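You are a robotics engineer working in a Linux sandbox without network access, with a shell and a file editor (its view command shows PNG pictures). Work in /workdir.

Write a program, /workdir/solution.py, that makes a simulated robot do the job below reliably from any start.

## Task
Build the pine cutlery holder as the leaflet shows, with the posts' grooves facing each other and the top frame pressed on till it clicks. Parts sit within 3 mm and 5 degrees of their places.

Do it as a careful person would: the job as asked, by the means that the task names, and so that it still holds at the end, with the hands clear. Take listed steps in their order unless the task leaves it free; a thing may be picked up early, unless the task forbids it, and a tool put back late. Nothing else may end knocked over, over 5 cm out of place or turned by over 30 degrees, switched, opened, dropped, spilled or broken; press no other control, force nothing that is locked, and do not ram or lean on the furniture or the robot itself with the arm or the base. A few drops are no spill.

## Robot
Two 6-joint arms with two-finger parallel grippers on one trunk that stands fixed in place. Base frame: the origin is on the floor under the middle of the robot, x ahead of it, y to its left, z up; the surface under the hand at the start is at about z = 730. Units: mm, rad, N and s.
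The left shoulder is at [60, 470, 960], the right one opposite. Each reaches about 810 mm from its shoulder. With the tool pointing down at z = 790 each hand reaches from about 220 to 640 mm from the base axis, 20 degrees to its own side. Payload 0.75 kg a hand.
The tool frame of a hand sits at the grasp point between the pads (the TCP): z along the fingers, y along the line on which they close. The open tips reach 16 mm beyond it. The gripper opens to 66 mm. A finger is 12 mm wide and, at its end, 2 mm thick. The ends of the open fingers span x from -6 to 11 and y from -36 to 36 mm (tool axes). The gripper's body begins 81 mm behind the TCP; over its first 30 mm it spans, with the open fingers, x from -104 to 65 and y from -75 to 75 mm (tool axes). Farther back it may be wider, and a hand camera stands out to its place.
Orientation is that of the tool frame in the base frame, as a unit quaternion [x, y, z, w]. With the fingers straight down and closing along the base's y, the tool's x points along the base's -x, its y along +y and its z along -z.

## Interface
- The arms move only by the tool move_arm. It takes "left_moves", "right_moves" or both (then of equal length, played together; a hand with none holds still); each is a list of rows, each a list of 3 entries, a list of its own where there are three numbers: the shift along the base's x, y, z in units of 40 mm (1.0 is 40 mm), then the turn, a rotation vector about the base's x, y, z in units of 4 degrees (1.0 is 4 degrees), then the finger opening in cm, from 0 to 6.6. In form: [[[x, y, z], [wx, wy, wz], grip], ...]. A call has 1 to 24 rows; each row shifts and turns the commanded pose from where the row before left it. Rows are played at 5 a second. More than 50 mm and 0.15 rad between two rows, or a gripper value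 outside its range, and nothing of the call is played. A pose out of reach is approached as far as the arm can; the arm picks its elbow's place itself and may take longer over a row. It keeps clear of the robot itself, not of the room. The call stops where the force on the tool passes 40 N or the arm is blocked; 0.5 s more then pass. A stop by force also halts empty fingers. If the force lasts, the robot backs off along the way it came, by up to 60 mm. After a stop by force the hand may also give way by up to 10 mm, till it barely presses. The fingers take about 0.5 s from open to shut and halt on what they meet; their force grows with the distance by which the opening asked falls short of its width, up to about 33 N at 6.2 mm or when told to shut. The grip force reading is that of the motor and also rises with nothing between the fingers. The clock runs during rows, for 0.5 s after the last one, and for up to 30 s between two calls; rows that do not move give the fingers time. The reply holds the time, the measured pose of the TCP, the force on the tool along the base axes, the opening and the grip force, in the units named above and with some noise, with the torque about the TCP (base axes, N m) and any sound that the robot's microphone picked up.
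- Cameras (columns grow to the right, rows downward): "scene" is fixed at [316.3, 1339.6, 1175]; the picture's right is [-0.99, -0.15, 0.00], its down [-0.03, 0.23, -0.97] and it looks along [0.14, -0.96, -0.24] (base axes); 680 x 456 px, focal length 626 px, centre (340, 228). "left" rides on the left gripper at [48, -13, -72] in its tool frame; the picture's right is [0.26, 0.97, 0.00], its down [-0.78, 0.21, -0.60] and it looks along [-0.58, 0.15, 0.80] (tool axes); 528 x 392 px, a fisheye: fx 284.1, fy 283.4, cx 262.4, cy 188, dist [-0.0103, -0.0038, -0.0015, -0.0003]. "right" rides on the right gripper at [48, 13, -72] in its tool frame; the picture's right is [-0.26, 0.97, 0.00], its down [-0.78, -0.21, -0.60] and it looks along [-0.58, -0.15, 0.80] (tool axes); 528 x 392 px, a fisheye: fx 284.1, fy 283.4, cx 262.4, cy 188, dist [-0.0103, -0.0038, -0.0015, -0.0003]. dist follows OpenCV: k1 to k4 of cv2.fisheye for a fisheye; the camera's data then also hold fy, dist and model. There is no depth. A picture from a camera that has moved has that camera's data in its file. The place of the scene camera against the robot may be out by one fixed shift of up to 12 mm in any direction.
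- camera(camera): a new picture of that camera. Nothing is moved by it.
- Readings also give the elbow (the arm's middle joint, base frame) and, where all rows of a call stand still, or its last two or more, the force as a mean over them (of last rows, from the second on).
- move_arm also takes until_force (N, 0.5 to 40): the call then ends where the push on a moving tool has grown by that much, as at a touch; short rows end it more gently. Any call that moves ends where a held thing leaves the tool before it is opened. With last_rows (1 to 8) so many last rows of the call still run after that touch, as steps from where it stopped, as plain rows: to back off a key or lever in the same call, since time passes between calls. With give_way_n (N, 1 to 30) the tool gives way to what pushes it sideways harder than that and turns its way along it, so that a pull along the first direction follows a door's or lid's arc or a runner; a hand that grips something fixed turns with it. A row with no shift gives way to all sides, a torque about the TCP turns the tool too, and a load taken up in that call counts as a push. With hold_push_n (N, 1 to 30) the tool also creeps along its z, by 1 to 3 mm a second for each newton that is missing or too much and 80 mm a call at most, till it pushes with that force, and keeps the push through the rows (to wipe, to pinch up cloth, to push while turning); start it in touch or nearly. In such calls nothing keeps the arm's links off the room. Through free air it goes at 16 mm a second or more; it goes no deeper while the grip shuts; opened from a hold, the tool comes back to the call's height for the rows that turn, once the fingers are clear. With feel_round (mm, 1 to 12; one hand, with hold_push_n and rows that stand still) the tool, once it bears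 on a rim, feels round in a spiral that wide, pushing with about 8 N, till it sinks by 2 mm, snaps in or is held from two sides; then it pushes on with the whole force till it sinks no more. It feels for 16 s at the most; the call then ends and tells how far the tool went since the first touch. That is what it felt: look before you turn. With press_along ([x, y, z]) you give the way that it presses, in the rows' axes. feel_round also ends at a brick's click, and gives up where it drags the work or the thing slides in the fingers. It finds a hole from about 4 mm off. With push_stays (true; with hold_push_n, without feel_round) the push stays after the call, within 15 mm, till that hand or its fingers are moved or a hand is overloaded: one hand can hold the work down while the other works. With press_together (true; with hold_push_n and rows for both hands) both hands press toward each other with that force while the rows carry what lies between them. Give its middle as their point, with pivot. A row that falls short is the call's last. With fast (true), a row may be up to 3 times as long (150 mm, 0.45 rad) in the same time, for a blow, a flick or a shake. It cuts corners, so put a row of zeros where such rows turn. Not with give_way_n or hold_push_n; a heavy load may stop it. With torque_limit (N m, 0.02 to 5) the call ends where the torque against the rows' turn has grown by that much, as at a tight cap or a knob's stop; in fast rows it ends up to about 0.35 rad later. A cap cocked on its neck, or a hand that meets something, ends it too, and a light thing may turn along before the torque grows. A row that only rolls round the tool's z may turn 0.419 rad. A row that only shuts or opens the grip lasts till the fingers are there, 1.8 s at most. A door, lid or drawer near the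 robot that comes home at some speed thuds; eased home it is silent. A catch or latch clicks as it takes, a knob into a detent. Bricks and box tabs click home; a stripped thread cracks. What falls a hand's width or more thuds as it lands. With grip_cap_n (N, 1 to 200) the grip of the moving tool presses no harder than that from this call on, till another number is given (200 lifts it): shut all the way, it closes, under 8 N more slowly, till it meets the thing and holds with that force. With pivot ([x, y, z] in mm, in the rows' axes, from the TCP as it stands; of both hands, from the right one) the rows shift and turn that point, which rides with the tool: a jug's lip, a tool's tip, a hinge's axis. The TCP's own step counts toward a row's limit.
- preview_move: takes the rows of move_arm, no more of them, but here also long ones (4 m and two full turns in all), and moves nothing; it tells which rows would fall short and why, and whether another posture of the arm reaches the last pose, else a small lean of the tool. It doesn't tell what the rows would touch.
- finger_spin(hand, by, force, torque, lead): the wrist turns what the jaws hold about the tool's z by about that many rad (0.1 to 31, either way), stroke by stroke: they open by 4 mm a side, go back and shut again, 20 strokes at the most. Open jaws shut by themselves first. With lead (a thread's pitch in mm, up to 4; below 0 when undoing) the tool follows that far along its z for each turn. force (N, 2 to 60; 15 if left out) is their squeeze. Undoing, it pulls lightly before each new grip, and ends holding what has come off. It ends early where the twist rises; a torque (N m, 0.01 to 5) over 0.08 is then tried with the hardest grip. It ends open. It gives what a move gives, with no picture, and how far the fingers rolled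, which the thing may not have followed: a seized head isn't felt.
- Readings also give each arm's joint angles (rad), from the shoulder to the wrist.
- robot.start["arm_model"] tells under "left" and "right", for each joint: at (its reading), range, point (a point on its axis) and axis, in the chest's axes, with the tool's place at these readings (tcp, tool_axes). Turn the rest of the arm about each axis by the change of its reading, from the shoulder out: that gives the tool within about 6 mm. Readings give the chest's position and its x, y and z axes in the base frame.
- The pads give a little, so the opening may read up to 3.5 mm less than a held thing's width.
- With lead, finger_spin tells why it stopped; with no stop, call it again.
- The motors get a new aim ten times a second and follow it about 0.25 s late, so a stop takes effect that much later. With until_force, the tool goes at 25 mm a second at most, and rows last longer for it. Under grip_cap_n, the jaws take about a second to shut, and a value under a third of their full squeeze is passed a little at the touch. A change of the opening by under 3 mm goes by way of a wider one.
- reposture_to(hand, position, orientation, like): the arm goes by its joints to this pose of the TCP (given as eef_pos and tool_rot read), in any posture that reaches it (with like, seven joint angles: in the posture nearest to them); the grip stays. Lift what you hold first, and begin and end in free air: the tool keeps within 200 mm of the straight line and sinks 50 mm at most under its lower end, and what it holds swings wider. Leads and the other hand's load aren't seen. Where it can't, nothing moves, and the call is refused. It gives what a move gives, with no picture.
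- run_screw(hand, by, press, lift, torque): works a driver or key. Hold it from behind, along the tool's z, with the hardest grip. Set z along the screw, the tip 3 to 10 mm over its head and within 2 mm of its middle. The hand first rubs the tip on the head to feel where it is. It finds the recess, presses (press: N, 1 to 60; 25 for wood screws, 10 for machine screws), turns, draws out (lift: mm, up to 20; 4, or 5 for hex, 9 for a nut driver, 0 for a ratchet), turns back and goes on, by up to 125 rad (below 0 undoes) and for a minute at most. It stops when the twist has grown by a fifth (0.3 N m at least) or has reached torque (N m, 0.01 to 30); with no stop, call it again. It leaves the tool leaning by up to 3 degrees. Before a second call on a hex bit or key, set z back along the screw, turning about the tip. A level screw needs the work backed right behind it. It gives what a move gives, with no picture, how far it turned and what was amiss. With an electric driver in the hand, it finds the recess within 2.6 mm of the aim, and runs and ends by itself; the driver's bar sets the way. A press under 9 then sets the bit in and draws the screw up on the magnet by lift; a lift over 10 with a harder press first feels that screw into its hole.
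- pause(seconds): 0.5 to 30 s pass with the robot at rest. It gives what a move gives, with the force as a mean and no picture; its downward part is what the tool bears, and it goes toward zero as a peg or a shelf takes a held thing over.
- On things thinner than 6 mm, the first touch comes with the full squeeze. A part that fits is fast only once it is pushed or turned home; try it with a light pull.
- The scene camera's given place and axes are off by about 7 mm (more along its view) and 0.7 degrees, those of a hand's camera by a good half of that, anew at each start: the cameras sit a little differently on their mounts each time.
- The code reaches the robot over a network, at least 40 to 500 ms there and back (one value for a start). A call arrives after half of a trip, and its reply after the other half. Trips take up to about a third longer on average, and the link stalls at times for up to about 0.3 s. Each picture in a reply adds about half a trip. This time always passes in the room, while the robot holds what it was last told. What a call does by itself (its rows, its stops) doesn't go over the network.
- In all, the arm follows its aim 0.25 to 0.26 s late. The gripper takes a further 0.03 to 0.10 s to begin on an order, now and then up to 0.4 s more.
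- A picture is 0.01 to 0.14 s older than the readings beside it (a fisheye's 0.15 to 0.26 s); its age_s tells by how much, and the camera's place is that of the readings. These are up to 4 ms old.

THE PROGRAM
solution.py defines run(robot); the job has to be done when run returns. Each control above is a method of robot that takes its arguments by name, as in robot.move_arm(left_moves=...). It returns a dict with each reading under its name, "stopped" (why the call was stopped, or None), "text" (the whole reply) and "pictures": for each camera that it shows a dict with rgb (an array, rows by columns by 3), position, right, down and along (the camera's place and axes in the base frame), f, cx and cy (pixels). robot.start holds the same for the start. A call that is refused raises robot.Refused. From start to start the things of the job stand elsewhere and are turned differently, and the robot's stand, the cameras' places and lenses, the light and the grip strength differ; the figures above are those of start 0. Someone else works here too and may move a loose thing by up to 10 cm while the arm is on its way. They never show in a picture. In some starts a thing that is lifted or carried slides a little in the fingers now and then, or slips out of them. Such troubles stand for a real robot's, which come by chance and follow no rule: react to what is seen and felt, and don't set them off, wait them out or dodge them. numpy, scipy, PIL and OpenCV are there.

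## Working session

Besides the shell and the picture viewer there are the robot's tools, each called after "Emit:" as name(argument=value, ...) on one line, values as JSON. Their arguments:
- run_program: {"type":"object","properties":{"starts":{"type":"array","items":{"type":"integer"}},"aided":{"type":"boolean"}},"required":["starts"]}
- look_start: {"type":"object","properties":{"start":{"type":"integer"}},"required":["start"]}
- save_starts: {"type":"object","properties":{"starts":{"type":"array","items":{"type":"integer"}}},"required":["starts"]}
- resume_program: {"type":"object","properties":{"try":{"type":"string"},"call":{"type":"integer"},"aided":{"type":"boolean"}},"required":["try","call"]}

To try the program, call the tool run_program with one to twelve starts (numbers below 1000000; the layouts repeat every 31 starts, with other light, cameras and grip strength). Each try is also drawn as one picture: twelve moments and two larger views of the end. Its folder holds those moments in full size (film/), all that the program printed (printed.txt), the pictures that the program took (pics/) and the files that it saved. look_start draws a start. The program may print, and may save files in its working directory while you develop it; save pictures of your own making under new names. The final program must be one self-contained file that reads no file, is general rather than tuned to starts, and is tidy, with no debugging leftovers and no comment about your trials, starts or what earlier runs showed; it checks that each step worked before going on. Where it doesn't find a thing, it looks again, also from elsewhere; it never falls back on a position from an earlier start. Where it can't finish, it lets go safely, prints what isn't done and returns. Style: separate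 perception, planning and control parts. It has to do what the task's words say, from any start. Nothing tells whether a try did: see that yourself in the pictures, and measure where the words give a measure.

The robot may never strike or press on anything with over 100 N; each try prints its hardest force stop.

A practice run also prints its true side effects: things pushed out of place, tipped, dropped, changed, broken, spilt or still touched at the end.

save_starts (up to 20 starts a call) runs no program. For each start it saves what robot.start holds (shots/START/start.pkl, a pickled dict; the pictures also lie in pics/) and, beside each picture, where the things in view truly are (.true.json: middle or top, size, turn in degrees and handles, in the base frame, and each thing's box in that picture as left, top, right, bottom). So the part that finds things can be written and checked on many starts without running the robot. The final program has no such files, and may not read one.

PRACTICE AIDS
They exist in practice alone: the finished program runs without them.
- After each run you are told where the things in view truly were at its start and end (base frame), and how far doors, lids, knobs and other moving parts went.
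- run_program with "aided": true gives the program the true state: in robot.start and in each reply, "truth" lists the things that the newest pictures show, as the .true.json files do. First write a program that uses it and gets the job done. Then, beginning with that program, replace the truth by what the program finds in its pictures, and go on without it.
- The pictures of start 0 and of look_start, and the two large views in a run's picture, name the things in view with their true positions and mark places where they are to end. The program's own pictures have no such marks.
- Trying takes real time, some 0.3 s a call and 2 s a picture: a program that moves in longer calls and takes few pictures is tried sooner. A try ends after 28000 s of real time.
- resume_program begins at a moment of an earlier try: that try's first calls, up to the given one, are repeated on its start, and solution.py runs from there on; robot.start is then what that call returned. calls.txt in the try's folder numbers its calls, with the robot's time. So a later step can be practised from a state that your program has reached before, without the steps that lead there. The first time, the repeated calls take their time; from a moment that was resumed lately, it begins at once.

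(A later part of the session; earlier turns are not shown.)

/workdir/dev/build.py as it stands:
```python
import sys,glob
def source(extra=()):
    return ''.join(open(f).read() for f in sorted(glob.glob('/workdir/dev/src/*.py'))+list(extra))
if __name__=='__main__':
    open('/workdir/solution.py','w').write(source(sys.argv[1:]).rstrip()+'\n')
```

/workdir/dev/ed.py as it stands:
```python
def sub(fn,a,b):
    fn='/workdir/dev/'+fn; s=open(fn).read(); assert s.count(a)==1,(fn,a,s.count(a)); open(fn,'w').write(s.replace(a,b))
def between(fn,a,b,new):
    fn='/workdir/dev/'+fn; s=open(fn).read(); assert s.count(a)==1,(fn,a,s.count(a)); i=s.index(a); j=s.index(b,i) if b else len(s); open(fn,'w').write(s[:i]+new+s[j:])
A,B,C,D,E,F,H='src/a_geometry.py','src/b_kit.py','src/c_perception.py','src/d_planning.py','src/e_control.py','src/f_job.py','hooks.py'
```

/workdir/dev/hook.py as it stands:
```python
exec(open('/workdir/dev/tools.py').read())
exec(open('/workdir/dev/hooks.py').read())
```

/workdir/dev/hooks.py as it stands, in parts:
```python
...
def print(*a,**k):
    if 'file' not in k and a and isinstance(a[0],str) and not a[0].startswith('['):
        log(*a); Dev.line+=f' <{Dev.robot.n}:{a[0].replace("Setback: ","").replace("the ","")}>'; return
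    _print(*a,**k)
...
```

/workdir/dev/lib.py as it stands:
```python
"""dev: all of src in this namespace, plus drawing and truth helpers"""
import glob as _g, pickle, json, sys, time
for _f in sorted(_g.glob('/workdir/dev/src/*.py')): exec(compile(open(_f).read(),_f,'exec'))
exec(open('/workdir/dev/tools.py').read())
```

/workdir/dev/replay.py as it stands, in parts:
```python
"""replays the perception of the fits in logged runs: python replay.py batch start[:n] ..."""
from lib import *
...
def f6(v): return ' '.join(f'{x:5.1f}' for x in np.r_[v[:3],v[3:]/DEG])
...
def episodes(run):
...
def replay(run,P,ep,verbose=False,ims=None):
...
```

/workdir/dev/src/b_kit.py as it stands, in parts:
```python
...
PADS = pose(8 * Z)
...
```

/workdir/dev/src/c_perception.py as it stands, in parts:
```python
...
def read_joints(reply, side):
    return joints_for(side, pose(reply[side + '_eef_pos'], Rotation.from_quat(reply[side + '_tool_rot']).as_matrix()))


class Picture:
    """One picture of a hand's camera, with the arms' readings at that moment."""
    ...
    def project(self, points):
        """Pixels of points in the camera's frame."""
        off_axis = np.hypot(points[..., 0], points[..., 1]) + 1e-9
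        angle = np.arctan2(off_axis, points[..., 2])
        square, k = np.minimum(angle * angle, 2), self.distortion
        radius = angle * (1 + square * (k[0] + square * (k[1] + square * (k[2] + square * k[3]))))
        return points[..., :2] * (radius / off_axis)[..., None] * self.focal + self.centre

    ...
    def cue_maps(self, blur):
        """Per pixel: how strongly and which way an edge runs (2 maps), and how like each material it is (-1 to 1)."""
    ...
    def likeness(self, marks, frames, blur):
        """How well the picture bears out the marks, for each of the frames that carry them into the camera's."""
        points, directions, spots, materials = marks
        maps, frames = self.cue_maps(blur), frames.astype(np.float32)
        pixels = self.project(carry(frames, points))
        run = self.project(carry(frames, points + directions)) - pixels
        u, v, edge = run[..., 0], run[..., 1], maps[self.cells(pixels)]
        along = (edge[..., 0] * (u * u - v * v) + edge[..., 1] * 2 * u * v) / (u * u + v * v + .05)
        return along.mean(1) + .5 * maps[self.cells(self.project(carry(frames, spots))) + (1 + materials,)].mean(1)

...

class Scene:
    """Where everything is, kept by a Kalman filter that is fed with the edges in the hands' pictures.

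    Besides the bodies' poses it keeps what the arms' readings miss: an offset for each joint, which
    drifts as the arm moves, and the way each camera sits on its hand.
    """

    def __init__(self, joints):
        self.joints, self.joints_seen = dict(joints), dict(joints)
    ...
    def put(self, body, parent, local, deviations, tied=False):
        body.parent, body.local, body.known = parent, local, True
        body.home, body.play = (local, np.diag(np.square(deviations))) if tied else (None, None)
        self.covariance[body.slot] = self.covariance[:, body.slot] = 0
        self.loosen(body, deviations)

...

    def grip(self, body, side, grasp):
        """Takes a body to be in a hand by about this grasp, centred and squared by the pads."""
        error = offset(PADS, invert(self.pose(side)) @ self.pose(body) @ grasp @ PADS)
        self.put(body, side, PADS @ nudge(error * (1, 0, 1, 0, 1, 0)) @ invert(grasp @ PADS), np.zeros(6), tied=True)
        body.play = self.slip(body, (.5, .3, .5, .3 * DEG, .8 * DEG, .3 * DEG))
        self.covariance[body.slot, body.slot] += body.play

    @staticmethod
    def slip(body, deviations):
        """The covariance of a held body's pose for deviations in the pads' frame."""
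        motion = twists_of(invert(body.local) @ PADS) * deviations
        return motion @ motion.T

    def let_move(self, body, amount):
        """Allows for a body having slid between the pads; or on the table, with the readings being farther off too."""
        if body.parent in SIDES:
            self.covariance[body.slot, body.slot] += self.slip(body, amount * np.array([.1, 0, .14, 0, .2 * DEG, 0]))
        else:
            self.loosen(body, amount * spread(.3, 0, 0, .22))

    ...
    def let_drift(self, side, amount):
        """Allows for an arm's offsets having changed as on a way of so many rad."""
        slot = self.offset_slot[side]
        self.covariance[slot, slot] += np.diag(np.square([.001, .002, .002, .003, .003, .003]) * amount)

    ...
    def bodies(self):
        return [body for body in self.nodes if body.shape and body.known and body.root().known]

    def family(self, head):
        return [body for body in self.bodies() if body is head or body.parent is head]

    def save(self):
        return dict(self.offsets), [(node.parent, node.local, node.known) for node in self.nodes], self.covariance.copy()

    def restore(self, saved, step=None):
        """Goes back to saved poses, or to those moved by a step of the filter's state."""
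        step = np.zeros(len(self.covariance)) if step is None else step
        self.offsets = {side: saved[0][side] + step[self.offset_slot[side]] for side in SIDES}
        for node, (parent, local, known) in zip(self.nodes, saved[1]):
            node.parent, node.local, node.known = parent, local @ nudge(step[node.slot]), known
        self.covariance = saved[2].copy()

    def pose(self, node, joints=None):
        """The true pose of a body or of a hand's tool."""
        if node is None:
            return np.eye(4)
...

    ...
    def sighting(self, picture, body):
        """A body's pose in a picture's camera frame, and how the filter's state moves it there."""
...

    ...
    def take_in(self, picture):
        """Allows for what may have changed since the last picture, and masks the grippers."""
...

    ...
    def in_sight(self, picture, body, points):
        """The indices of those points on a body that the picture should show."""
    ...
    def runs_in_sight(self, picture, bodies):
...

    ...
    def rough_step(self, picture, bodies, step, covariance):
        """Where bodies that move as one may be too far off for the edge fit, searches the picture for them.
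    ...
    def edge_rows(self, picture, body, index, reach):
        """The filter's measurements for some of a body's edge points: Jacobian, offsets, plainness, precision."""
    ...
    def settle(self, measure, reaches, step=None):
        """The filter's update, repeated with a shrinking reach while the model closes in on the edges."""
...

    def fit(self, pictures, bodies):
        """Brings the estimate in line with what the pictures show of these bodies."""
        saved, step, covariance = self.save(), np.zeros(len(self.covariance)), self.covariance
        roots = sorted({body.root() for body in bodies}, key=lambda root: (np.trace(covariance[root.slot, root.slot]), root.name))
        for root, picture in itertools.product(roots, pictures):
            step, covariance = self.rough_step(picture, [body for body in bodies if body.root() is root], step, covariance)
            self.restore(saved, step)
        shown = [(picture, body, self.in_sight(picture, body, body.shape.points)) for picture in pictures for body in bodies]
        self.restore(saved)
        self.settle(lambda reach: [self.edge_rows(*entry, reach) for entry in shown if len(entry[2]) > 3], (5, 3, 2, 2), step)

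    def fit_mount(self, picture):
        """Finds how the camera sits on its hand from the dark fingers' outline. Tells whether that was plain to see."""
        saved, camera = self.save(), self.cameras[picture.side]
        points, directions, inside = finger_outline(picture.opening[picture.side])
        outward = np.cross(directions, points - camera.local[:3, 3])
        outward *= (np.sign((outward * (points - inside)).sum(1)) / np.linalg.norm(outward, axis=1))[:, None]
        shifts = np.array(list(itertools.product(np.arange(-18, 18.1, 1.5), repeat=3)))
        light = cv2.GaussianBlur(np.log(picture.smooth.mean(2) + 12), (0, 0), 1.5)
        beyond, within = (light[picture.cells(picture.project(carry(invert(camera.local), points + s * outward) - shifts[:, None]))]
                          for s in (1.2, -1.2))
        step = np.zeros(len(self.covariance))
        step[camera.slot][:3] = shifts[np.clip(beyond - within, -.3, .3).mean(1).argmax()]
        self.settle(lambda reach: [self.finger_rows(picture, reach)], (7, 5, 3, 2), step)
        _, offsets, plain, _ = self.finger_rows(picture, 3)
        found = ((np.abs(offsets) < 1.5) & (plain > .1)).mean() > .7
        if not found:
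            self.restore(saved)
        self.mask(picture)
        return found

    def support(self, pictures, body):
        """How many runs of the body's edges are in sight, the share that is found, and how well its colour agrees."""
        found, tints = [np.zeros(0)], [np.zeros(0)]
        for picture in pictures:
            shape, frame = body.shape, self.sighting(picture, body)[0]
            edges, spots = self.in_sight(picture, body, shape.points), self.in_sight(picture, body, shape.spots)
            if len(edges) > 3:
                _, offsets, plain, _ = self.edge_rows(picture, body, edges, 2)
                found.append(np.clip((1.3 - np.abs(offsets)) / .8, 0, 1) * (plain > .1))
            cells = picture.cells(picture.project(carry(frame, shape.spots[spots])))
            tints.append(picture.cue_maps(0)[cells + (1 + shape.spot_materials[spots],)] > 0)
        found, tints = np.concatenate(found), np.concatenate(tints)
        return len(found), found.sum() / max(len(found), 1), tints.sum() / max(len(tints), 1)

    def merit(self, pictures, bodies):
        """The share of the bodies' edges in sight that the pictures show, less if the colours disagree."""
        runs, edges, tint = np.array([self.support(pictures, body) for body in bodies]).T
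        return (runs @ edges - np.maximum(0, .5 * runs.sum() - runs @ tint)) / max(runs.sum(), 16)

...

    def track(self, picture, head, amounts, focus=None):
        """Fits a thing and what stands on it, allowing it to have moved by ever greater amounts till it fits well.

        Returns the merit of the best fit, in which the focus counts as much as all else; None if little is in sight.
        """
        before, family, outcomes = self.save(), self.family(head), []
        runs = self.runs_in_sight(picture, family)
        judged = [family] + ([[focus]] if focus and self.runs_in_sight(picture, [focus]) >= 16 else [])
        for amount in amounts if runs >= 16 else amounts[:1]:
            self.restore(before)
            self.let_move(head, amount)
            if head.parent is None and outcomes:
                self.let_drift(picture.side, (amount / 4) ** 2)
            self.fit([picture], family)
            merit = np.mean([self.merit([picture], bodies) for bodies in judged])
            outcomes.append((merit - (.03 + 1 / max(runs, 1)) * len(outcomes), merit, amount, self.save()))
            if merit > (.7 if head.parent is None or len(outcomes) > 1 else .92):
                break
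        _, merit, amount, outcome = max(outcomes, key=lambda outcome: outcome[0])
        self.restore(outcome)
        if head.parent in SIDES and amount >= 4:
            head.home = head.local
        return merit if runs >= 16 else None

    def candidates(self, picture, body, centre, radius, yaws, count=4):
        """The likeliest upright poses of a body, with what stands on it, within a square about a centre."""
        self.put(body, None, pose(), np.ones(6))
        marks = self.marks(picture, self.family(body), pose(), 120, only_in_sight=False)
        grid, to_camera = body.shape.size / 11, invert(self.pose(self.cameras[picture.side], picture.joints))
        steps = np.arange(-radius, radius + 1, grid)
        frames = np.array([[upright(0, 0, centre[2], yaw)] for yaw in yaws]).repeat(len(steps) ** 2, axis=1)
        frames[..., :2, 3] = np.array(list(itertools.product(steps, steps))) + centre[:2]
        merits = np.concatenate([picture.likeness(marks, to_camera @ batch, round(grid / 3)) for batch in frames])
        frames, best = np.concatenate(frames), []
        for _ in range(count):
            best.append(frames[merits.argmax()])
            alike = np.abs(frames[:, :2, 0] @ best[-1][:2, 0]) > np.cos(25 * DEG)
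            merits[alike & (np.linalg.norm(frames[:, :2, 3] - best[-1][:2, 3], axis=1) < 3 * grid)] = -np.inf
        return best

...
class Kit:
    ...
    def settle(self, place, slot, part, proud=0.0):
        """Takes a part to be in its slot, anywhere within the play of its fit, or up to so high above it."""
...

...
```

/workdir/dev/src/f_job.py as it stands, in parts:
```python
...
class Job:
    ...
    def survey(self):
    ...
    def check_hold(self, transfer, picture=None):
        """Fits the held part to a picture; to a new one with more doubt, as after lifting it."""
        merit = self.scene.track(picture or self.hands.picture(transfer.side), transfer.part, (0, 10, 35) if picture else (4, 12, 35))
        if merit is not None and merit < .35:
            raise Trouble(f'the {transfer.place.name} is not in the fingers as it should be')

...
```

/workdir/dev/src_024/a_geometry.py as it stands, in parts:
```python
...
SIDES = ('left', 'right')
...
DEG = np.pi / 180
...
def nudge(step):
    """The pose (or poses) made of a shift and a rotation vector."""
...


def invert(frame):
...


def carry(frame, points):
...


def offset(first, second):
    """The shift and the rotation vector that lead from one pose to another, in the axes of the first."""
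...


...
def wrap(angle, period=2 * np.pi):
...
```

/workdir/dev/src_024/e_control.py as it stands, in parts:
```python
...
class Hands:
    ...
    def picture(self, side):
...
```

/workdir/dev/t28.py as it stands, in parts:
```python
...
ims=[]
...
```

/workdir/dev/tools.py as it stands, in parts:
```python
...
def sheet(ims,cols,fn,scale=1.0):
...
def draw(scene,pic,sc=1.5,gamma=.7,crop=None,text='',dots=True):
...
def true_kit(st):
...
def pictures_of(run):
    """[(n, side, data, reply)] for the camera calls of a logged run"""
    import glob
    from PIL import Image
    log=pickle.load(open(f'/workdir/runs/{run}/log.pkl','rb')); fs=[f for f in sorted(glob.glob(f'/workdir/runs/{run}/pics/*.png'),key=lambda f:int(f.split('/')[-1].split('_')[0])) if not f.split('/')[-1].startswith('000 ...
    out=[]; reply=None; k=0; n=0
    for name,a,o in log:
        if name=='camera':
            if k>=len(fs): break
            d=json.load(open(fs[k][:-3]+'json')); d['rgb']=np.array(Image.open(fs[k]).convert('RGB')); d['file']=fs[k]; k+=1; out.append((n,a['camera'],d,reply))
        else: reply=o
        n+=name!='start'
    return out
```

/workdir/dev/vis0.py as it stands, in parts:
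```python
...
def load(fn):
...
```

View /workdir/view/a.png

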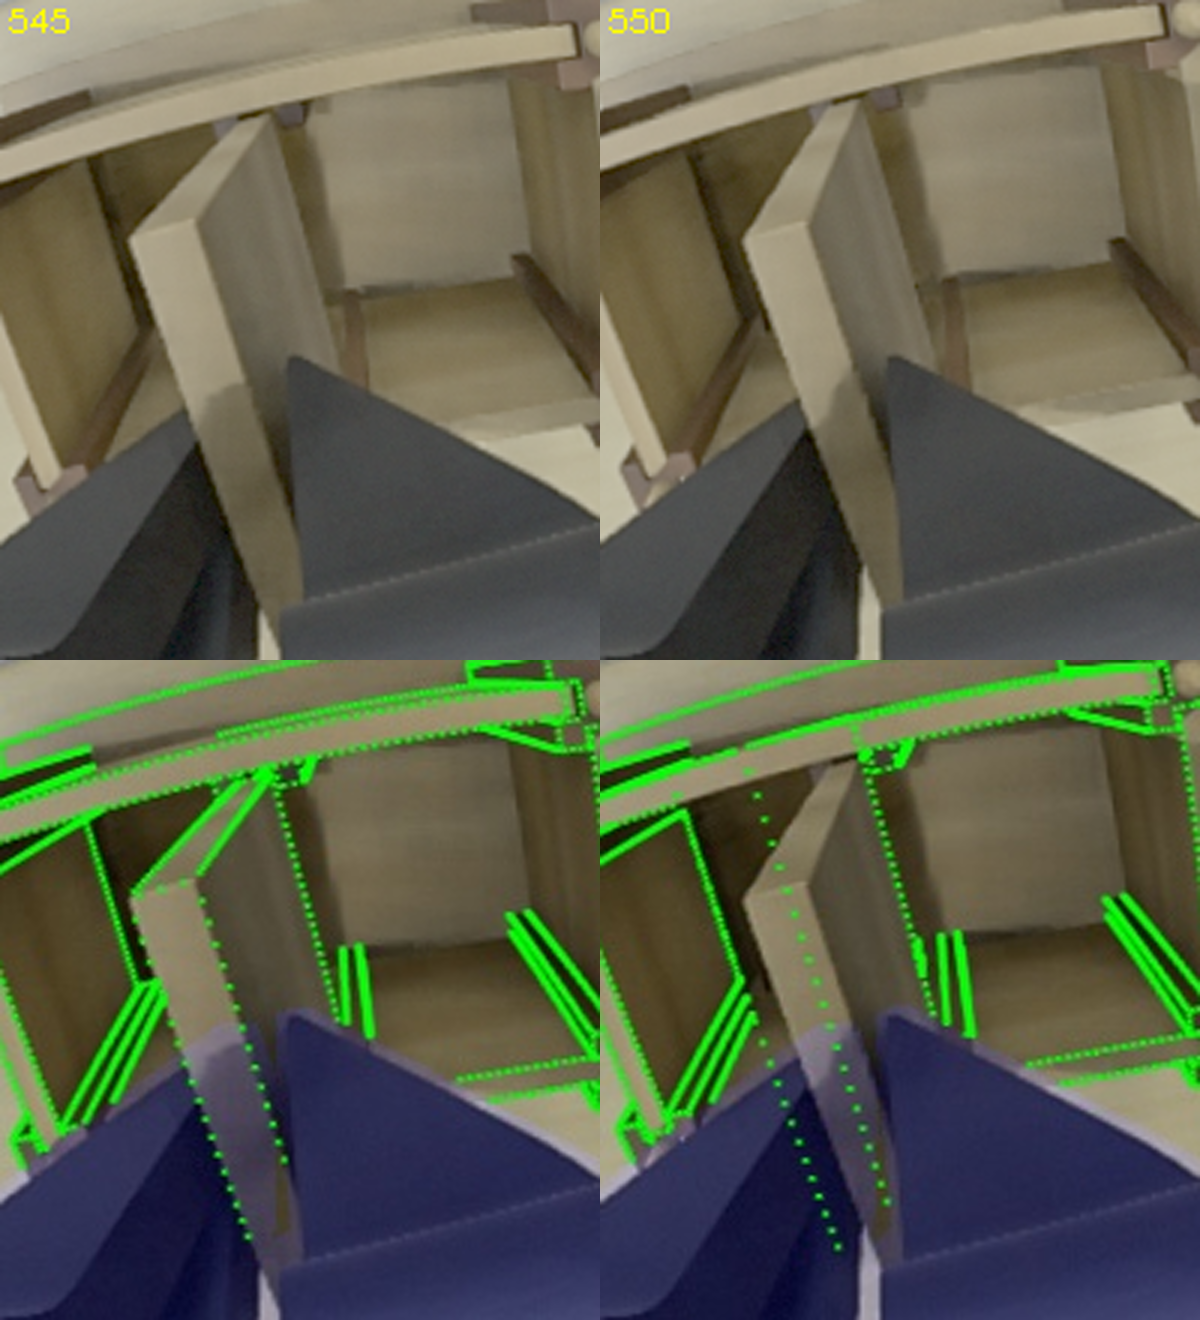

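```bash
cd /workdir/dev; python - <<'EOF'
from ed import *
between(C,'    def support(self','    def merit(','''    def support(self, picture, body):
        """How many runs of the body's edges are in sight, the share of their length that is found, and of its colour."""
        shape, frame = body.shape, self.sighting(picture, body)[0]
        edges, spots = self.in_sight(picture, body, shape.points), self.in_sight(picture, body, shape.spots)
        cells = picture.cells(picture.project(carry(frame, shape.spots[spots])))
        tint = (picture.cue_maps(0)[cells + (1 + shape.spot_materials[spots],)] > 0).sum() / max(len(spots), 1)
        if len(edges) <= 3:
            return 0, 0.0, tint
        _, offsets, plain, _ = self.edge_rows(picture, body, edges, 2)
        ends = [picture.project(carry(frame, shape.points[edges] + k * shape.directions[edges])) for k in (0, 1)]
        lengths = np.bincount(np.unique(shape.run[edges], return_inverse=True)[1], np.linalg.norm(ends[1] - ends[0], axis=1))
        return len(offsets), np.average(np.clip((1.3 - np.abs(offsets)) / .8, 0, 1) * (plain > .1), weights=np.minimum(lengths, 8)), tint

''')
import re
for fn in (C,F,H,'replay.py','t28.py'):
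    s=open('/workdir/dev/'+fn).read()
    s=re.sub(r'(support|merit)\(\[(picture|p|r)\],',r'\1(\2,',s)
    s=s.replace('def merit(self, pictures, bodies)','def merit(self, picture, bodies)').replace('self.support(pictures, body)','self.support(picture, body)').replace('that the pictures show, less','that the picture shows, less')
    open('/workdir/dev/'+fn,'w').write(s)
EOF
grep -n "fit(\[" src/*.py; cat > t33.py <<'EOF'
import os; os.environ['STOP']='545'
from replay import *
run='025_start156'; P=pictures_of(run); ep=[e for e in episodes(run) if e[0]==513][0]
replay(run,P,ep); j,t,p=replay.state; S=j.scene
byn={p[0]+1:p for p in P}; _,s,data,reply=byn[550]; S.joints={s:read_joints(reply,s) for s in SIDES}
p=Picture(data,reply,t.side,p.white); S.take_in(p); S.track(p,j.kit.base,(1.3,10,25)); b=S.save(); ims=[]
for dev in ([0]*6,[0,.3,0,.7*DEG,0,.7*DEG],[1,0,1.4,0,2*DEG,0],[1,.3,1.4,.7*DEG,2*DEG,.7*DEG],[3.5,0,5,0,7*DEG,0],[3.5,.3,5,.7*DEG,7*DEG,.7*DEG]):
    S.restore(b); S.covariance[t.part.slot,t.part.slot]+=S.slip(t.part,np.array(dev)); S.fit([p],[t.part])
    print(f6(np.array(dev)),'->',f6(offset(PADS,t.part.local@t.grasp@PADS)),np.round(S.support(p,t.part),2)); ims.append(draw(S,p,2.5,crop=(160,20,360,240)))
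sheet(ims,3,'/workdir/view/a.png')
EOF
python t33.py
```

```text
src/c_perception.py:453:            self.fit([picture], family)
src/c_perception.py:487:            self.fit([picture], self.family(body))
src/f_job.py:45:            self.scene.fit([picture], [member for board in self.kit.boards for member in self.scene.family(board)])
156  513 dr  -5 miss   0.1  -0.7  85.2  -0.4   0.3   0.7 | old  -1.3  -0.2  88.9   0.2   1.4   0.2 | held   0.2  -0.3   0.0   0.0   0.1   0.2 [0.96 0.85] 1112222222222
  0.0   0.0   0.0   0.0   0.0   0.0 ->   0.1  -0.5  -0.1   0.3   0.5   0.2 [40.   0.4  1. ]
  0.0   0.3   0.0   0.7   0.0   0.7 ->   0.2   0.2   0.0   1.1   0.6   0.0 [39.    0.63  1.  ]
  1.0   0.0   1.4   0.0   2.0   0.0 ->   0.3  -0.3   2.8   0.4   2.5   0.4 [39.    0.46  1.  ]
  1.0   0.3   1.4   0.7   2.0   0.7 ->   0.1   0.1   3.0   1.3   2.6   0.1 [39.    0.9   0.98]
  3.5   0.0   5.0   0.0   7.0   0.0 ->  11.5  -0.3   5.2   0.1  -0.5   0.2 [44.    0.55  0.99]
  3.5   0.3   5.0   0.7   7.0   0.7 ->  11.4  -0.5   5.8   1.0  -0.5  -0.4 [35.    0.91  1.  ]
```

View /workdir/view/a.png

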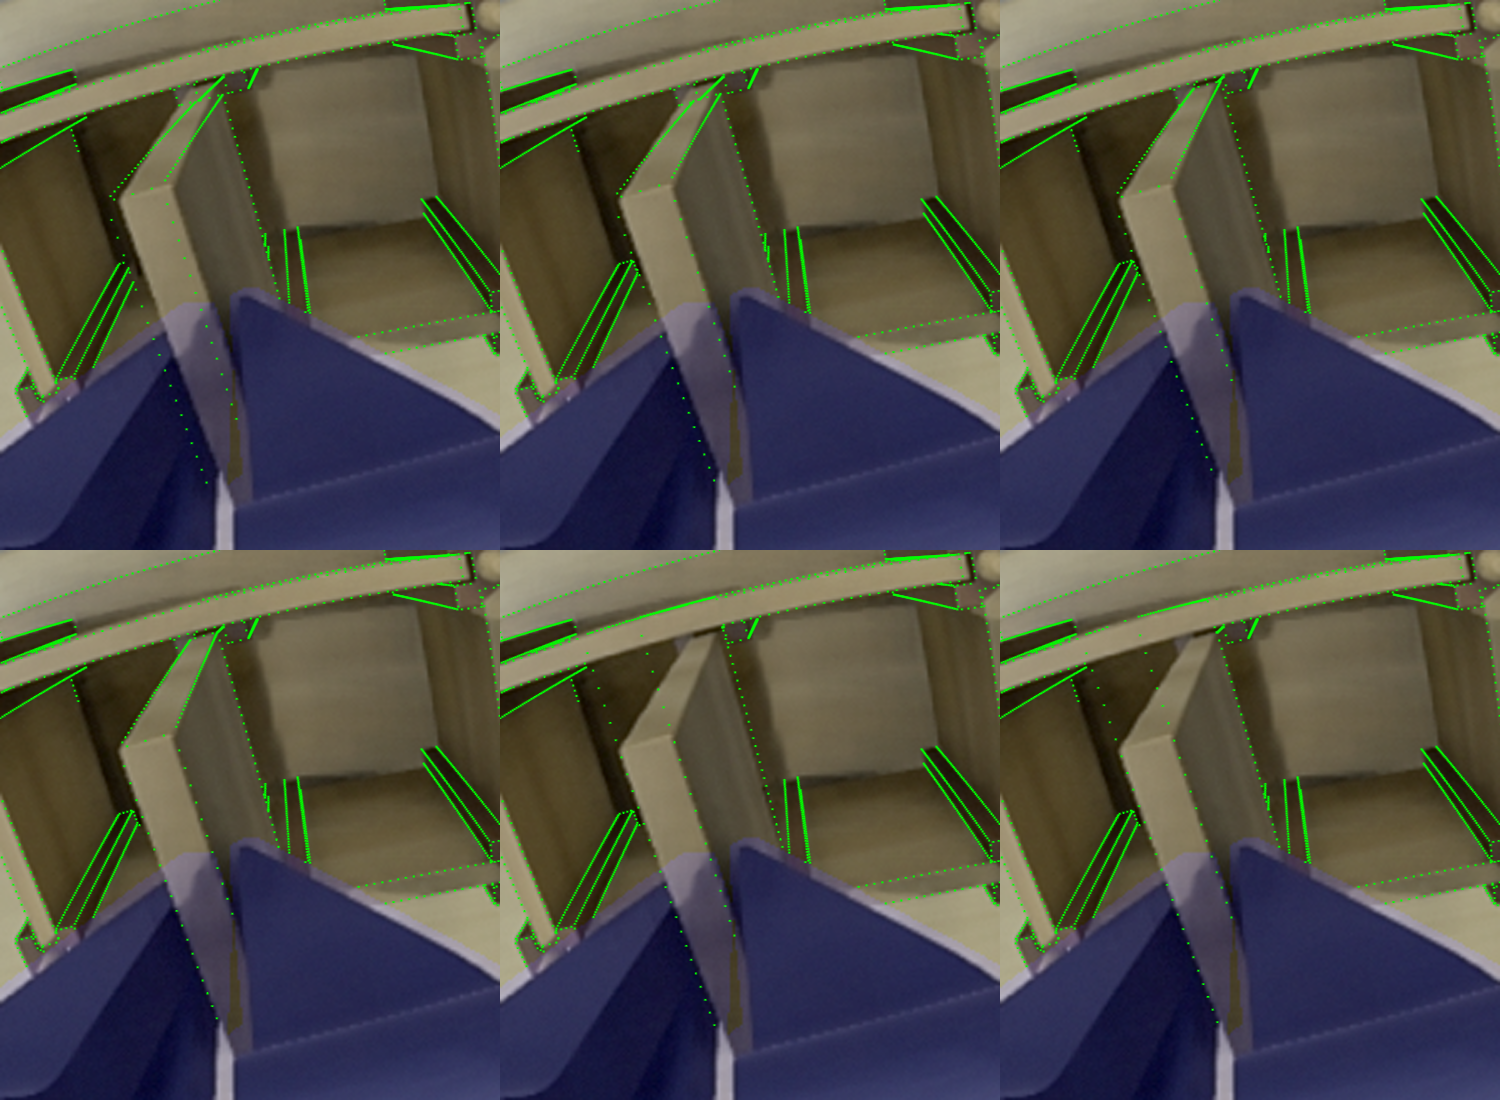

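```bash
cd /workdir/dev; python - <<'EOF'
from ed import *
sub(C,"weights=np.minimum(lengths, 8))","weights=np.minimum(lengths, 20))")
sub(C,"""        along = (edge[..., 0] * (u * u - v * v) + edge[..., 1] * 2 * u * v) / (u * u + v * v + .05)
        return along.mean(1) + .5""","""        length = np.hypot(u, v) + 1e-6
        along = (edge[..., 0] * (u * u - v * v) + edge[..., 1] * 2 * u * v) / length
        return along.sum(1) / length.sum(1) + .5""")
sub(C,"""self.slip(body, amount * np.array([.1, 0, .14, 0, .2 * DEG, 0]))""","""self.slip(body, np.minimum(amount, (99, 10, 99, 10, 99, 10)) * SLIP)""")
sub(C,"class Scene:",'''SLIP = np.array([.1, .02, .14, .07 * DEG, .2 * DEG, .04 * DEG])     # how a part moves between the pads, in their frame
SLIDING = np.array([1, 0, 1, 0, 1, 0])                              # which of those motions last; the pads undo the others


class Scene:''')
between(C,'    def grip(self','    @staticmethod\n    def slip','''    def grip(self, body, side, grasp):
        """Takes a body to be in a hand by about this grasp, centred and squared by the pads."""
        self.put(body, side, self.slid(invert(grasp), invert(self.pose(side)) @ self.pose(body)), np.zeros(6), tied=True)
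        body.play = self.slip(body, (.5, .3, .5, .3 * DEG, .8 * DEG, .3 * DEG))
        self.covariance[body.slot, body.slot] += body.play

    @staticmethod
    def slid(local, towards):
        """A held body's pose after sliding between the pads as near as it can to another."""
        return PADS @ nudge(offset(PADS, towards @ invert(local) @ PADS) * SLIDING) @ invert(PADS) @ local

''')
sub(C,"head.home = head.local","head.home = self.slid(head.home, head.local)")
# single pictures only
between(C,'    def fit(self, pictures','    def fit_mount','''    def fit(self, picture, bodies):
        """Brings the estimate in line with what the picture shows of these bodies."""
        saved, step, covariance = self.save(), np.zeros(len(self.covariance)), self.covariance
        for root in sorted({body.root() for body in bodies}, key=lambda root: (np.trace(covariance[root.slot, root.slot]), root.name)):
            step, covariance = self.rough_step(picture, [body for body in bodies if body.root() is root], step, covariance)
            self.restore(saved, step)
        shown = {body: self.in_sight(picture, body, body.shape.points) for body in bodies}
        self.restore(saved)
        self.settle(lambda reach: [self.edge_rows(picture, body, index, reach) for body, index in shown.items() if len(index) > 3],
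                    (5, 3, 2, 2), step)

''')
for fn in (C,F,'t33.py'):
    s=open('/workdir/dev/'+fn).read().replace('fit([picture],','fit(picture,').replace('fit([p],','fit(p,'); open('/workdir/dev/'+fn,'w').write(s)
EOF
python t33.py; STOP=570 python replay.py 025 156:513 | tail -12; cat t28.py
```

```text
156  513 dr  -5 miss   0.1  -0.7  85.2  -0.3   0.3   0.8 | old  -1.3  -0.2  88.9   0.2   1.4   0.2 | held   0.2  -0.3   0.0   0.1   0.1   0.2 [0.95 0.85] 1112222222222
  0.0   0.0   0.0   0.0   0.0   0.0 ->   0.1  -0.5  -0.1   0.3   0.4   0.2 [40.    0.37  1.  ]
  0.0   0.3   0.0   0.7   0.0   0.7 ->   0.2   0.2  -0.0   1.1   0.6  -0.0 [39.    0.63  1.  ]
  1.0   0.0   1.4   0.0   2.0   0.0 ->   0.2  -0.2   3.1   0.4   2.6   0.3 [39.    0.41  0.98]
  1.0   0.3   1.4   0.7   2.0   0.7 ->   0.2   0.2   2.9   1.3   2.6   0.1 [39.    0.86  0.98]
  3.5   0.0   5.0   0.0   7.0   0.0 ->  11.5  -0.3   5.1   0.1  -0.5   0.2 [44.    0.56  0.99]
  3.5   0.3   5.0   0.7   7.0   0.7 ->  11.4  -0.4   5.6   1.0  -0.6  -0.5 [35.   0.9  1. ]
540 lower b1,p0  -0.5  -0.4  84.3  -0.1   0.3   0.2 |   0.2  -0.3  -0.0   0.0   0.1   0.2 [0.95 0.86] 40
542 lower b1,p0  -0.3  -0.0  79.0  -0.1   0.3  -0.8 |   0.2  -0.3  -0.0   0.0   0.0   0.2 [0.96 0.87] 40
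545 lower b1,p0   0.1  -0.7  85.2  -0.3   0.3   0.8 |   0.2  -0.3   0.0   0.1   0.1   0.2 [0.98 0.85] 40
550 lower b1,p0,p10   0.8   0.4  85.7   0.6  -1.9  -0.0 |   0.1   0.1   3.3   1.2   2.6   0.1 [0.88 0.84] 39
552 enter b1,p0,p10  -7.2  -1.4  90.6   0.4  -2.9   0.4 |  -0.1   0.0   3.7   0.7   2.7   0.4 [0.87 0.85] 39
555 lower b1,p0,p10 -16.1   0.0  86.1   0.1   3.3  -0.6 |  -0.3  -0.2   3.9   0.8  -3.2   0.5 [0.97 0.71] 38
559 lower b1,p0,p10 -19.5  -1.4  86.6   0.1   4.7   0.0 |  -0.4  -0.3   4.1   0.3  -4.4   0.3 [0.95 0.83] 38
562 lower b1,p0 -21.2  -0.6  86.6  -0.0   5.4   0.3 |  -0.4  -0.4   4.4   0.1  -4.5   0.2 [0.95 0.84] 38
565 lower b1,p0 -22.1  -0.4  86.4  -0.1   6.0   0.4 |  -0.4  -0.4   4.5   0.0  -4.6   0.2 [0.96 0.83] 38
568 lower b1,p0 -23.2  -0.4  86.5  -0.2   6.1   0.5 |  -0.4  -0.4   4.5  -0.0  -4.6   0.1 [0.99 0.84] 39
570 lower b1,p0,p10 -24.4  -0.7  85.8   0.2   6.7   0.1 |  -0.5  -0.4   4.9   0.6  -4.8   0.2 [0.95 0.85] 38
156  513 dr  -5 miss -24.4  -0.7  85.8   0.2   6.7   0.1 | old  -1.3  -0.2  88.9   0.2   1.4   0.2 | held  -0.5  -0.4   4.9   0.6  -4.8   0.2 [0.95 0.84] 111222222222233332223
from lib import *
ims=[]
for r,k in [('015_start11',2),('015_start12',1),('015_start3',1),('015_start20',1),('015_start11',0)]:
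    n,side,d,o=pictures_of(r)[k]; st=int(r.split('start')[1])
    S=Scene({s:read_joints(o,s) for s in SIDES}); K=Kit(S); p=Picture(d,o,side); S.take_in(p); S.fit_mount(p); b=K.boards[SIDES.index(side)]
    T=true_kit(st)[1].boards[SIDES.index(side)].local; print(r,'true',T[:2,3],round(yaw_of(T)/DEG))
    saved=S.save(); t=time.time()
    for c in S.candidates([p],b,np.array([420,280*SIGN[side],730.]),180,np.arange(0,360,10)*DEG,20,6,count=5)+[T]:
        S.restore(saved); S.put(b,None,c,spread(12,.3,.1,5)); S.fit([p],S.family(b))
        sup=np.array([S.support(p,m) for m in S.family(b)]); runs,e,ti=sup.T
        print('  ',c[:2,3],round(yaw_of(c)/DEG),'->',b.local[:2,3].round(),round(yaw_of(b.local)/DEG),f'{runs.sum():.0f} {runs@e/runs.sum():.2f} {runs@ti/runs.sum():.2f} |',' '.join(f'{a:.0f}/{x:.2f}/{y:.2f}' for a,x,y in sup),(S.offsets[side]/DEG).round(1))
    ims.append(draw(S,p,1.3))
sheet(ims,3,'../view/a.png',.9)
```

```bash
cd /workdir/dev; cat > t34.py <<'EOF'
"""replays the survey on logged pictures"""
from lib import *
import glob,re
class Fake:
    def __init__(s,run):
        s.P=pictures_of(run)[:14]; s.start=pickle.load(open(f'/workdir/runs/{run}/log.pkl','rb'))[0][2]; s.k=0
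    def camera(s,camera):
        _,side,d,o=s.P[s.k]; s.k+=1; assert side==camera,'order'; return {'pictures':{side:d}}
    def move_arm(s,**a): return s.P[s.k][3]
    reposture_to=move_arm
_l=Scene.locate
def loc(S,p,b,*a):
    r=_l(S,p,b,*a); T=true[b.name]; e=offset(T,S.pose(b)); sup=np.array([S.support(p,m) for m in S.family(b)]) if r else np.ones((1,3))
    out.append(f'{b.name[:2]} {np.hypot(*e[:2]):.0f}mm {wrap(e[5],np.pi)/DEG:.0f}d {sup[:,0]@(sup[:,1]+sup[:,2])/max(sup[:,0].sum(),70):.2f}' if r else f'{b.name[:2]} -'); return r
Scene.locate=loc
for run in sys.argv[1:]:
    run=run.split('/')[-1]; K=true_kit(int(run.split('start')[1]))[1]; true={b.name:b.local for b in (K.base,K.frame,*K.boards)}; out=[]
    try: Job(Fake(run)).survey()
    except Exception as e: out.append(repr(e))
    print(run[-3:],' | '.join(out),flush=True)
EOF
(python t34.py ../runs/024_start1{26,27,28,33,34,35,36} > /tmp/a.txt &) ; python t34.py ../runs/024_start1{39,42,46,50,53} ../runs/025*; sleep 5; cat /tmp/a.txt; (python replay.py 024 142 146 > /tmp/a.txt &); python replay.py 025 155 156; sleep 20; cat /tmp/a.txt
```

```text
139 pa 8mm 1d 1.81 | pa 4mm 1d 1.73 | to 6mm -0d 1.75 | po 4mm 2d 1.68 | po 5mm 1d 1.65 | ba 3mm 1d 1.80
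142 pa 11mm 1d 1.81 | pa 13mm 1d 1.81 | to 11mm 1d 1.55 | po 16mm 4d 1.78 | po 14mm 3d 1.77 | ba 6mm 3d 1.94
146 pa 8mm 0d 1.80 | pa 7mm 0d 1.81 | to 4mm 1d 1.61 | po 17mm -3d 1.74 | po 9mm 1d 1.75 | ba 3mm 1d 1.75
150 pa 6mm -0d 1.87 | pa 5mm -0d 1.84 | to 7mm 1d 1.78 | po 12mm -5d 1.83 | po 8mm -3d 1.75 | ba 15mm -3d 1.90
153 pa 1mm -0d 1.88 | pa 0mm -1d 1.84 | to 8mm -2d 1.84 | po 14mm 6d 1.71 | po 2mm 1d 1.58 | ba 1mm 0d 1.87
155 pa 24mm -4d 1.66 | pa 21mm -5d 1.77 | to 12mm -3d 1.66 | po 2mm -1d 1.65 | po 4mm -0d 1.65 | ba 5mm -1d 1.83
156 pa 3mm -2d 1.74 | pa 5mm -2d 1.77 | to 5mm -0d 1.65 | po 26mm -4d 1.66 | po 7mm 1d 1.60 | ba 1mm -0d 1.90
126 pa 28mm -8d 1.86 | pa 25mm -8d 1.88 | to 11mm -2d 1.82 | po 6mm 2d 1.74 | po 2mm -0d 1.69 | ba 3mm -1d 1.90
127 pa 2mm -2d 1.67 | pa 2mm -2d 1.64 | to 4mm -1d 1.79 | po 16mm 3d 1.76 | po 13mm 2d 1.77 | ba 3mm -0d 1.89
128 pa 7mm -5d 1.89 | pa 7mm -2d 1.65 | to 7mm -1d 1.83 | po 2mm 0d 1.73 | po 6mm 0d 1.71 | ba 6mm -0d 1.93
133 pa 2mm 4d 1.86 | pa 8mm 4d 1.81 | to 8mm 1d 1.67 | po 12mm -2d 1.68 | po 10mm 1d 1.64 | ba 7mm 0d 1.76
134 pa 4mm -0d 1.91 | pa 6mm 0d 1.54 | to 5mm 1d 1.73 | po 2mm -0d 1.42 | po 4mm -2d 1.40 | AssertionError('order')
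135 pa 3mm -4d 1.90 | pa 4mm -3d 1.69 | to 4mm -2d 1.71 | po 7mm -2d 1.75 | po 7mm -1d 1.53 | ba 6mm -1d 1.91
136 pa 10mm 2d 1.82 | pa 10mm 1d 1.77 | to 10mm 1d 1.71 | po 26mm -9d 1.71 | po 18mm -8d 1.74 | ba 23mm -5d 1.78
155   31 cl   5 miss   0.4  -1.9  -0.3  -0.5   0.2   0.5 | old   0.4  -1.8  -0.2  -0.5   0.2   0.5 | held   0.2   0.2  -1.5  -0.2  -0.2  -0.3 [0.82 0.9 ] 112333333343333333333
155   86 cl  10 miss  -1.6  -0.3  -0.3  -0.1   0.6   0.1 | old  -1.6  -0.3  -0.5  -0.0   0.4  -0.0 | held  -0.7   0.1   7.2   0.1   1.5   0.1 [0.76 0.82] 111243333333333
155  125 cl   0 miss  -0.6   0.8  -0.2   0.1  -0.2  -0.1 | old  -0.6   0.8  -0.3   0.1  -0.2  -0.1 | held  -1.4   0.3  -1.7   0.1   0.5  -0.4 [0.84 0.9 ] 11233333333333
155  164 cl   0 miss   0.5   0.1   0.1  -0.0   0.1   0.0 | old   0.6   0.2   0.0   0.0  -0.0   0.1 | held  -0.8   0.2  -0.3  -0.7   0.5  -0.4 [0.92 0.85] 1112323232223
155  197 wl   0 miss  -1.7  -0.5   1.1  -0.1   2.1   0.6 | old  -2.4  -0.1   1.0  -0.4   1.6  -0.1 | held   0.5   0.2   0.0  -0.1  -0.4   0.3 [0.77 0.82] 111233333333333333344
155  249 wl   0 miss   1.0   0.5  -2.2  -0.1  -0.5   0.2 | old   2.0   0.5  -2.4  -0.1  -1.4   0.0 | held   1.5   0.6   1.3   0.2   1.3  -0.1 [0.87 0.78] 11133333333333333333
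155  318 er   5 miss   0.1  -0.7   0.4  -0.2   0.4   0.1 | old   0.3  -0.5   0.7  -0.1   0.4   0.1 | held   1.0   0.1   1.5   0.3   2.2   0.0 [0.92 0.85] 11133323232222222322
155  397 er   5 miss  -1.3   1.0   0.2   0.7   0.8  -0.0 | old  -1.2   1.0   0.3   0.7   0.8  -0.0 | held  -1.1  -0.1   0.1   0.2  -0.3   0.2 [0.81 0.85] 111233333333333333322
155  450 dr -15 miss   0.6  -0.6   0.4  -0.2  -0.9  -1.0 | old  -1.7  -0.4   0.4   0.1   1.1  -0.9 | held  -0.6  -0.2  -2.6   0.9  -2.3   0.3 [0.81 0.79] 1123333333333333334433333
155  514 tr  15 miss   0.1  -0.1   0.5  -0.3   0.1   0.2 | old  -0.1  -0.1   0.6  -0.3   0.0   0.1 | held   1.0   0.3   0.0   0.1   0.1  -0.0 [0.65 0.76] 1234444444444
156   42 cl  10 miss   0.3   0.3  -0.2  -0.5   0.5   0.2 | old   0.4   0.5   0.2  -0.2   0.2   0.5 | held  -0.6   0.3   0.1   0.1   1.7  -0.3 [0.73 0.86] 112333333333334
156   81 cl  20 miss  -0.3  -0.0  -0.0  -0.2  -0.1   0.5 | old  -0.3   0.1  -0.0  -0.3  -0.1   0.5 | held  -1.3   0.2  -0.2  -0.0   0.8  -0.3 [0.93 0.79] 11222222223232
156  118 cr  15 miss   0.8   1.9  -0.6   0.2  -0.3  -0.1 | old   0.8   1.9  -0.7   0.1  -0.3  -0.1 | held   0.0  -0.1  -0.4  -0.3  -0.1  -0.0 [0.9  0.83] 111323332323333
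156  187 cl  10 miss  -0.1   0.4   0.6  -0.1   0.2   0.2 | old  -0.0   0.4   0.4  -0.1   0.3   0.3 | held  -0.5   0.2  -1.1   0.2   0.5  -0.3 [0.76 0.89] 111233333333333
156  231 wl  25 miss  -1.9   0.1  -0.2  -0.1   0.8   0.2 | old  -3.3   0.6  -0.8   0.1   1.4   0.3 | held  -1.6   0.2   1.2   0.4   0.2   0.2 [0.72 0.81] 112344444334343333443433444444343353
156  353 wl  10 miss  -0.6   0.5  -1.2   0.1   1.2   0.8 | old   1.6   0.6  -0.1   0.4  -0.8   0.2 | held  -1.2   0.4  -0.2   0.7   5.3   0.1 [0.82 0.83] 1123333333333333333333333
156  420 er   0 miss  -0.2  -0.6  -0.2  -0.3   0.4   0.8 | old  -0.2  -0.1  -0.2   0.0   0.5   0.8 | held  -0.2  -0.1  -0.5   0.4  -0.4   0.1 [0.98 0.91] 111222222222222222
156  466 er  -5 miss  -0.8  -0.1  -0.3  -0.2   0.1  -0.4 | old  -0.7  -0.1  -0.5  -0.1   0.1  -0.4 | held  -0.1  -0.1   2.7   0.2   0.3   0.0 [0.92 0.86] 1112223322323233322
156  513 dr  -5 miss -38.7   0.5  88.7   0.8  13.7   0.6 | old  -1.3  -0.2  88.9   0.2   1.4   0.2 | held  -0.4  -0.4   8.0   1.0  -7.0   0.3 [0.95 0.84] 111222222222233332223332222232233
142   30 cl   0 miss   0.5  -0.6  -0.1  -0.3   0.3  -0.6 | old   0.6  -0.5   0.0  -0.4   0.1  -0.2 | held   0.4   0.1  -0.1  -0.4   0.4  -0.2 [0.83 0.89] 11233333333333
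142   71 cl   0 miss  -0.5   0.3  -0.2   0.1  -0.4  -0.5 | old  -0.6   0.1  -0.1   0.2  -0.2   0.1 | held  -2.2   0.1  -0.3   0.0   1.6   0.2 [0.77 0.93] 112333333333
142  105 cl  10 miss  -0.8   0.1  -0.9   0.1   0.7  -0.0 | old  -0.8   0.1  -1.0   0.1   0.5  -0.1 | held  -1.0   0.2   0.3   0.0   0.5   0.3 [0.77 0.86] 11233333333333
142  142 cl   0 miss  -0.3   0.4   0.2  -0.3  -0.2  -0.4 | old  -0.2   0.5  -0.1  -0.1  -0.1   0.5 | held  -2.0   0.4   0.7  -0.0   0.7  -0.7 [0.81 0.89] 11233333333333
142  180 wl   0 miss  -1.7  -0.1  -0.6   0.5   0.9   1.0 | old  -0.7   0.4   2.2  -0.2   0.6  -0.3 | held  -0.1   0.3   2.6  -1.5  -1.8  -0.1 [0.75 0.83] 111112333333433333333444
142  237 wl   5 miss   1.7  -1.0   0.3  -0.6  -0.7  -0.2 | old   1.5  -1.0   0.0  -0.6  -0.7  -0.3 | held  -0.0  -0.1   0.2  -0.1  -1.2   0.1 [0.88 0.86] 112333333333333333333333433333
142  307 er  -5 miss  -0.7   0.5  -0.3   0.7   1.1   0.4 | old  -1.3   0.3  -0.1   0.6   1.7   0.5 | held  -2.0  -0.1   0.2   0.4  -0.8   0.1 [0.91 0.78] 11133232223333333322
142  360 er -10 miss   3.4  -1.5  -3.1  -1.6  -2.2  -0.3 | old   2.7  -1.6   0.5  -1.3  -2.0  -0.3 | held  -1.1  -0.0   0.6   0.1  -0.3   0.1 [0.85 0.73] 11233333333333335544
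142  526 dr   5 miss  -0.6   2.5   0.7   0.6   0.7   1.0 | old  -0.3   2.2   3.9   1.0   1.2   0.8 | held  -5.5  -0.2   3.7   0.4  -1.3   0.1 [0.89 0.8 ] 1113332333323333222
146   31 cl   5 miss  -0.5   1.0  -0.7   0.1  -0.3   0.3 | old  -0.7   1.1  -0.8  -0.0  -0.2   0.4 | held  -0.7   0.4   1.3   0.1   0.7  -0.2 [0.87 0.95] 1123333333333
146   65 cl   5 miss   0.2  -0.7   0.4   0.6  -0.3   0.4 | old   0.3  -0.8   0.0   0.8  -0.3   0.3 | held   0.1   0.2   2.0   0.9   2.0  -0.1 [0.88 0.87] 111223333333333
146  104 cl   0 miss   0.1   0.4  -0.4  -0.2  -0.2   0.2 | old   0.1   0.3  -0.4  -0.2  -0.2   0.2 | held   0.9   0.3   1.7   0.6   0.2   0.0 [0.89 0.95] 1113333333333
146  138 cr  10 miss   0.1  -0.2  -0.1  -0.9   0.3   0.7 | old   0.1   0.3  -0.4  -0.7   0.2   0.2 | held  -1.0  -0.2  -1.3   0.1   0.1   0.4 [0.77 0.82] 1113333333333333333
146  193 wl   0 miss  -1.3   0.0   0.5   0.4   0.8   0.6 | old  -1.3   0.6   1.5  -0.2   1.0  -0.9 | held  -0.8   0.2   0.1  -0.4  -1.5   0.1 [0.85 0.86] 1112333333333333333323
146  838 wl   5 miss   0.5   0.0  -2.2  -0.6   0.3   0.3 | old   1.4   0.0  -1.7  -0.4  -0.3   0.0 | held  -1.3   0.4   1.2   0.0   0.1   0.1 [0.82 0.9 ] 1113333333333333222
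146  889 er   0 miss   0.1  -0.1   0.8   0.1   0.6  -0.3 | old  -0.3   0.0  -0.0   0.1   0.7  -0.1 | held  -1.2  -0.2   0.8   0.3  -0.3  -0.0 [0.96 0.83] 1112222222222222222
146  943 er  -5 miss  -0.8  -0.1   0.0  -0.1   1.2  -0.5 | old  -0.6  -0.2  -0.7  -0.2   1.1  -0.4 | held  -0.2  -0.3  -0.0   0.4  -0.2   0.1 [0.91 0.77] 1123222333233323332
146  990 dr  -5 miss   0.3  -0.9   0.1  -0.4   0.1  -0.2 | old  -0.7  -0.8  -0.1  -0.3   0.6  -0.1 | held  -1.8  -0.2   0.6   0.2  -0.0   0.0 [0.88 0.82] 1123333333333332333
146 1038 tr  -5 miss   2.9  -5.9  -7.5   0.1  -0.4   0.8 | old   0.1  -0.0   0.5   0.3  -0.4  -0.0 | held  -1.6   0.0  -2.1   2.0  -1.4   0.2 [0.74 0.35] 3126333333333
```

```bash
cd /workdir/dev; python - <<'EOF'
from ed import *
between(C,'    def track(self','    def candidates(','''    def track(self, picture, head, amounts, focus=None, origin=None):
        """Fits a thing and what stands on it, allowing it to have moved by ever greater amounts till it fits well.

        Last of all it starts again from the origin, if one is given. Returns the merit of the best fit,
        in which the focus counts as much as all else; None if little is in sight.
        """
        before, family, outcomes = self.save(), self.family(head), []
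        runs = self.runs_in_sight(picture, family)
        judged = [family] + ([[focus]] if focus and self.runs_in_sight(picture, [focus]) >= 16 else [])
        tries = [(head.local, amount) for amount in amounts] + [(origin, amounts[-1])] * (origin is not None)
        for start, amount in tries if runs >= 16 else tries[:1]:
            self.restore(before)
            head.local = start
            self.let_move(head, amount)
            if head.parent is None and outcomes:
                self.let_drift(picture.side, (amount / 4) ** 2)
            self.fit(picture, family)
            merit = np.mean([self.merit(picture, bodies) for bodies in judged])
            outcomes.append((merit - (.03 + 1 / max(runs, 1)) * len(outcomes), merit, amount, self.save()))
            if merit > (.7 if head.parent is None or len(outcomes) > 1 else .9):
                break
        _, merit, amount, outcome = max(outcomes, key=lambda outcome: outcome[0])
        self.restore(outcome)
        if head.parent in SIDES and amount >= 4:
            head.home = self.slid(head.home, head.local)
        return merit if runs >= 16 else None

''')
sub(F,"""        merit = self.scene.track(picture or self.hands.picture(transfer.side), transfer.part, (0, 10, 35) if picture else (4, 12, 35))
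""","""        amounts = (0, 10, 35) if picture else (4, 12, 35)
        merit = self.scene.track(picture or self.hands.picture(transfer.side), transfer.part, amounts, origin=invert(transfer.grasp))
""")
EOF
cd ..; python dev/build.py dev/hook.py
```

```text
(no output)
```

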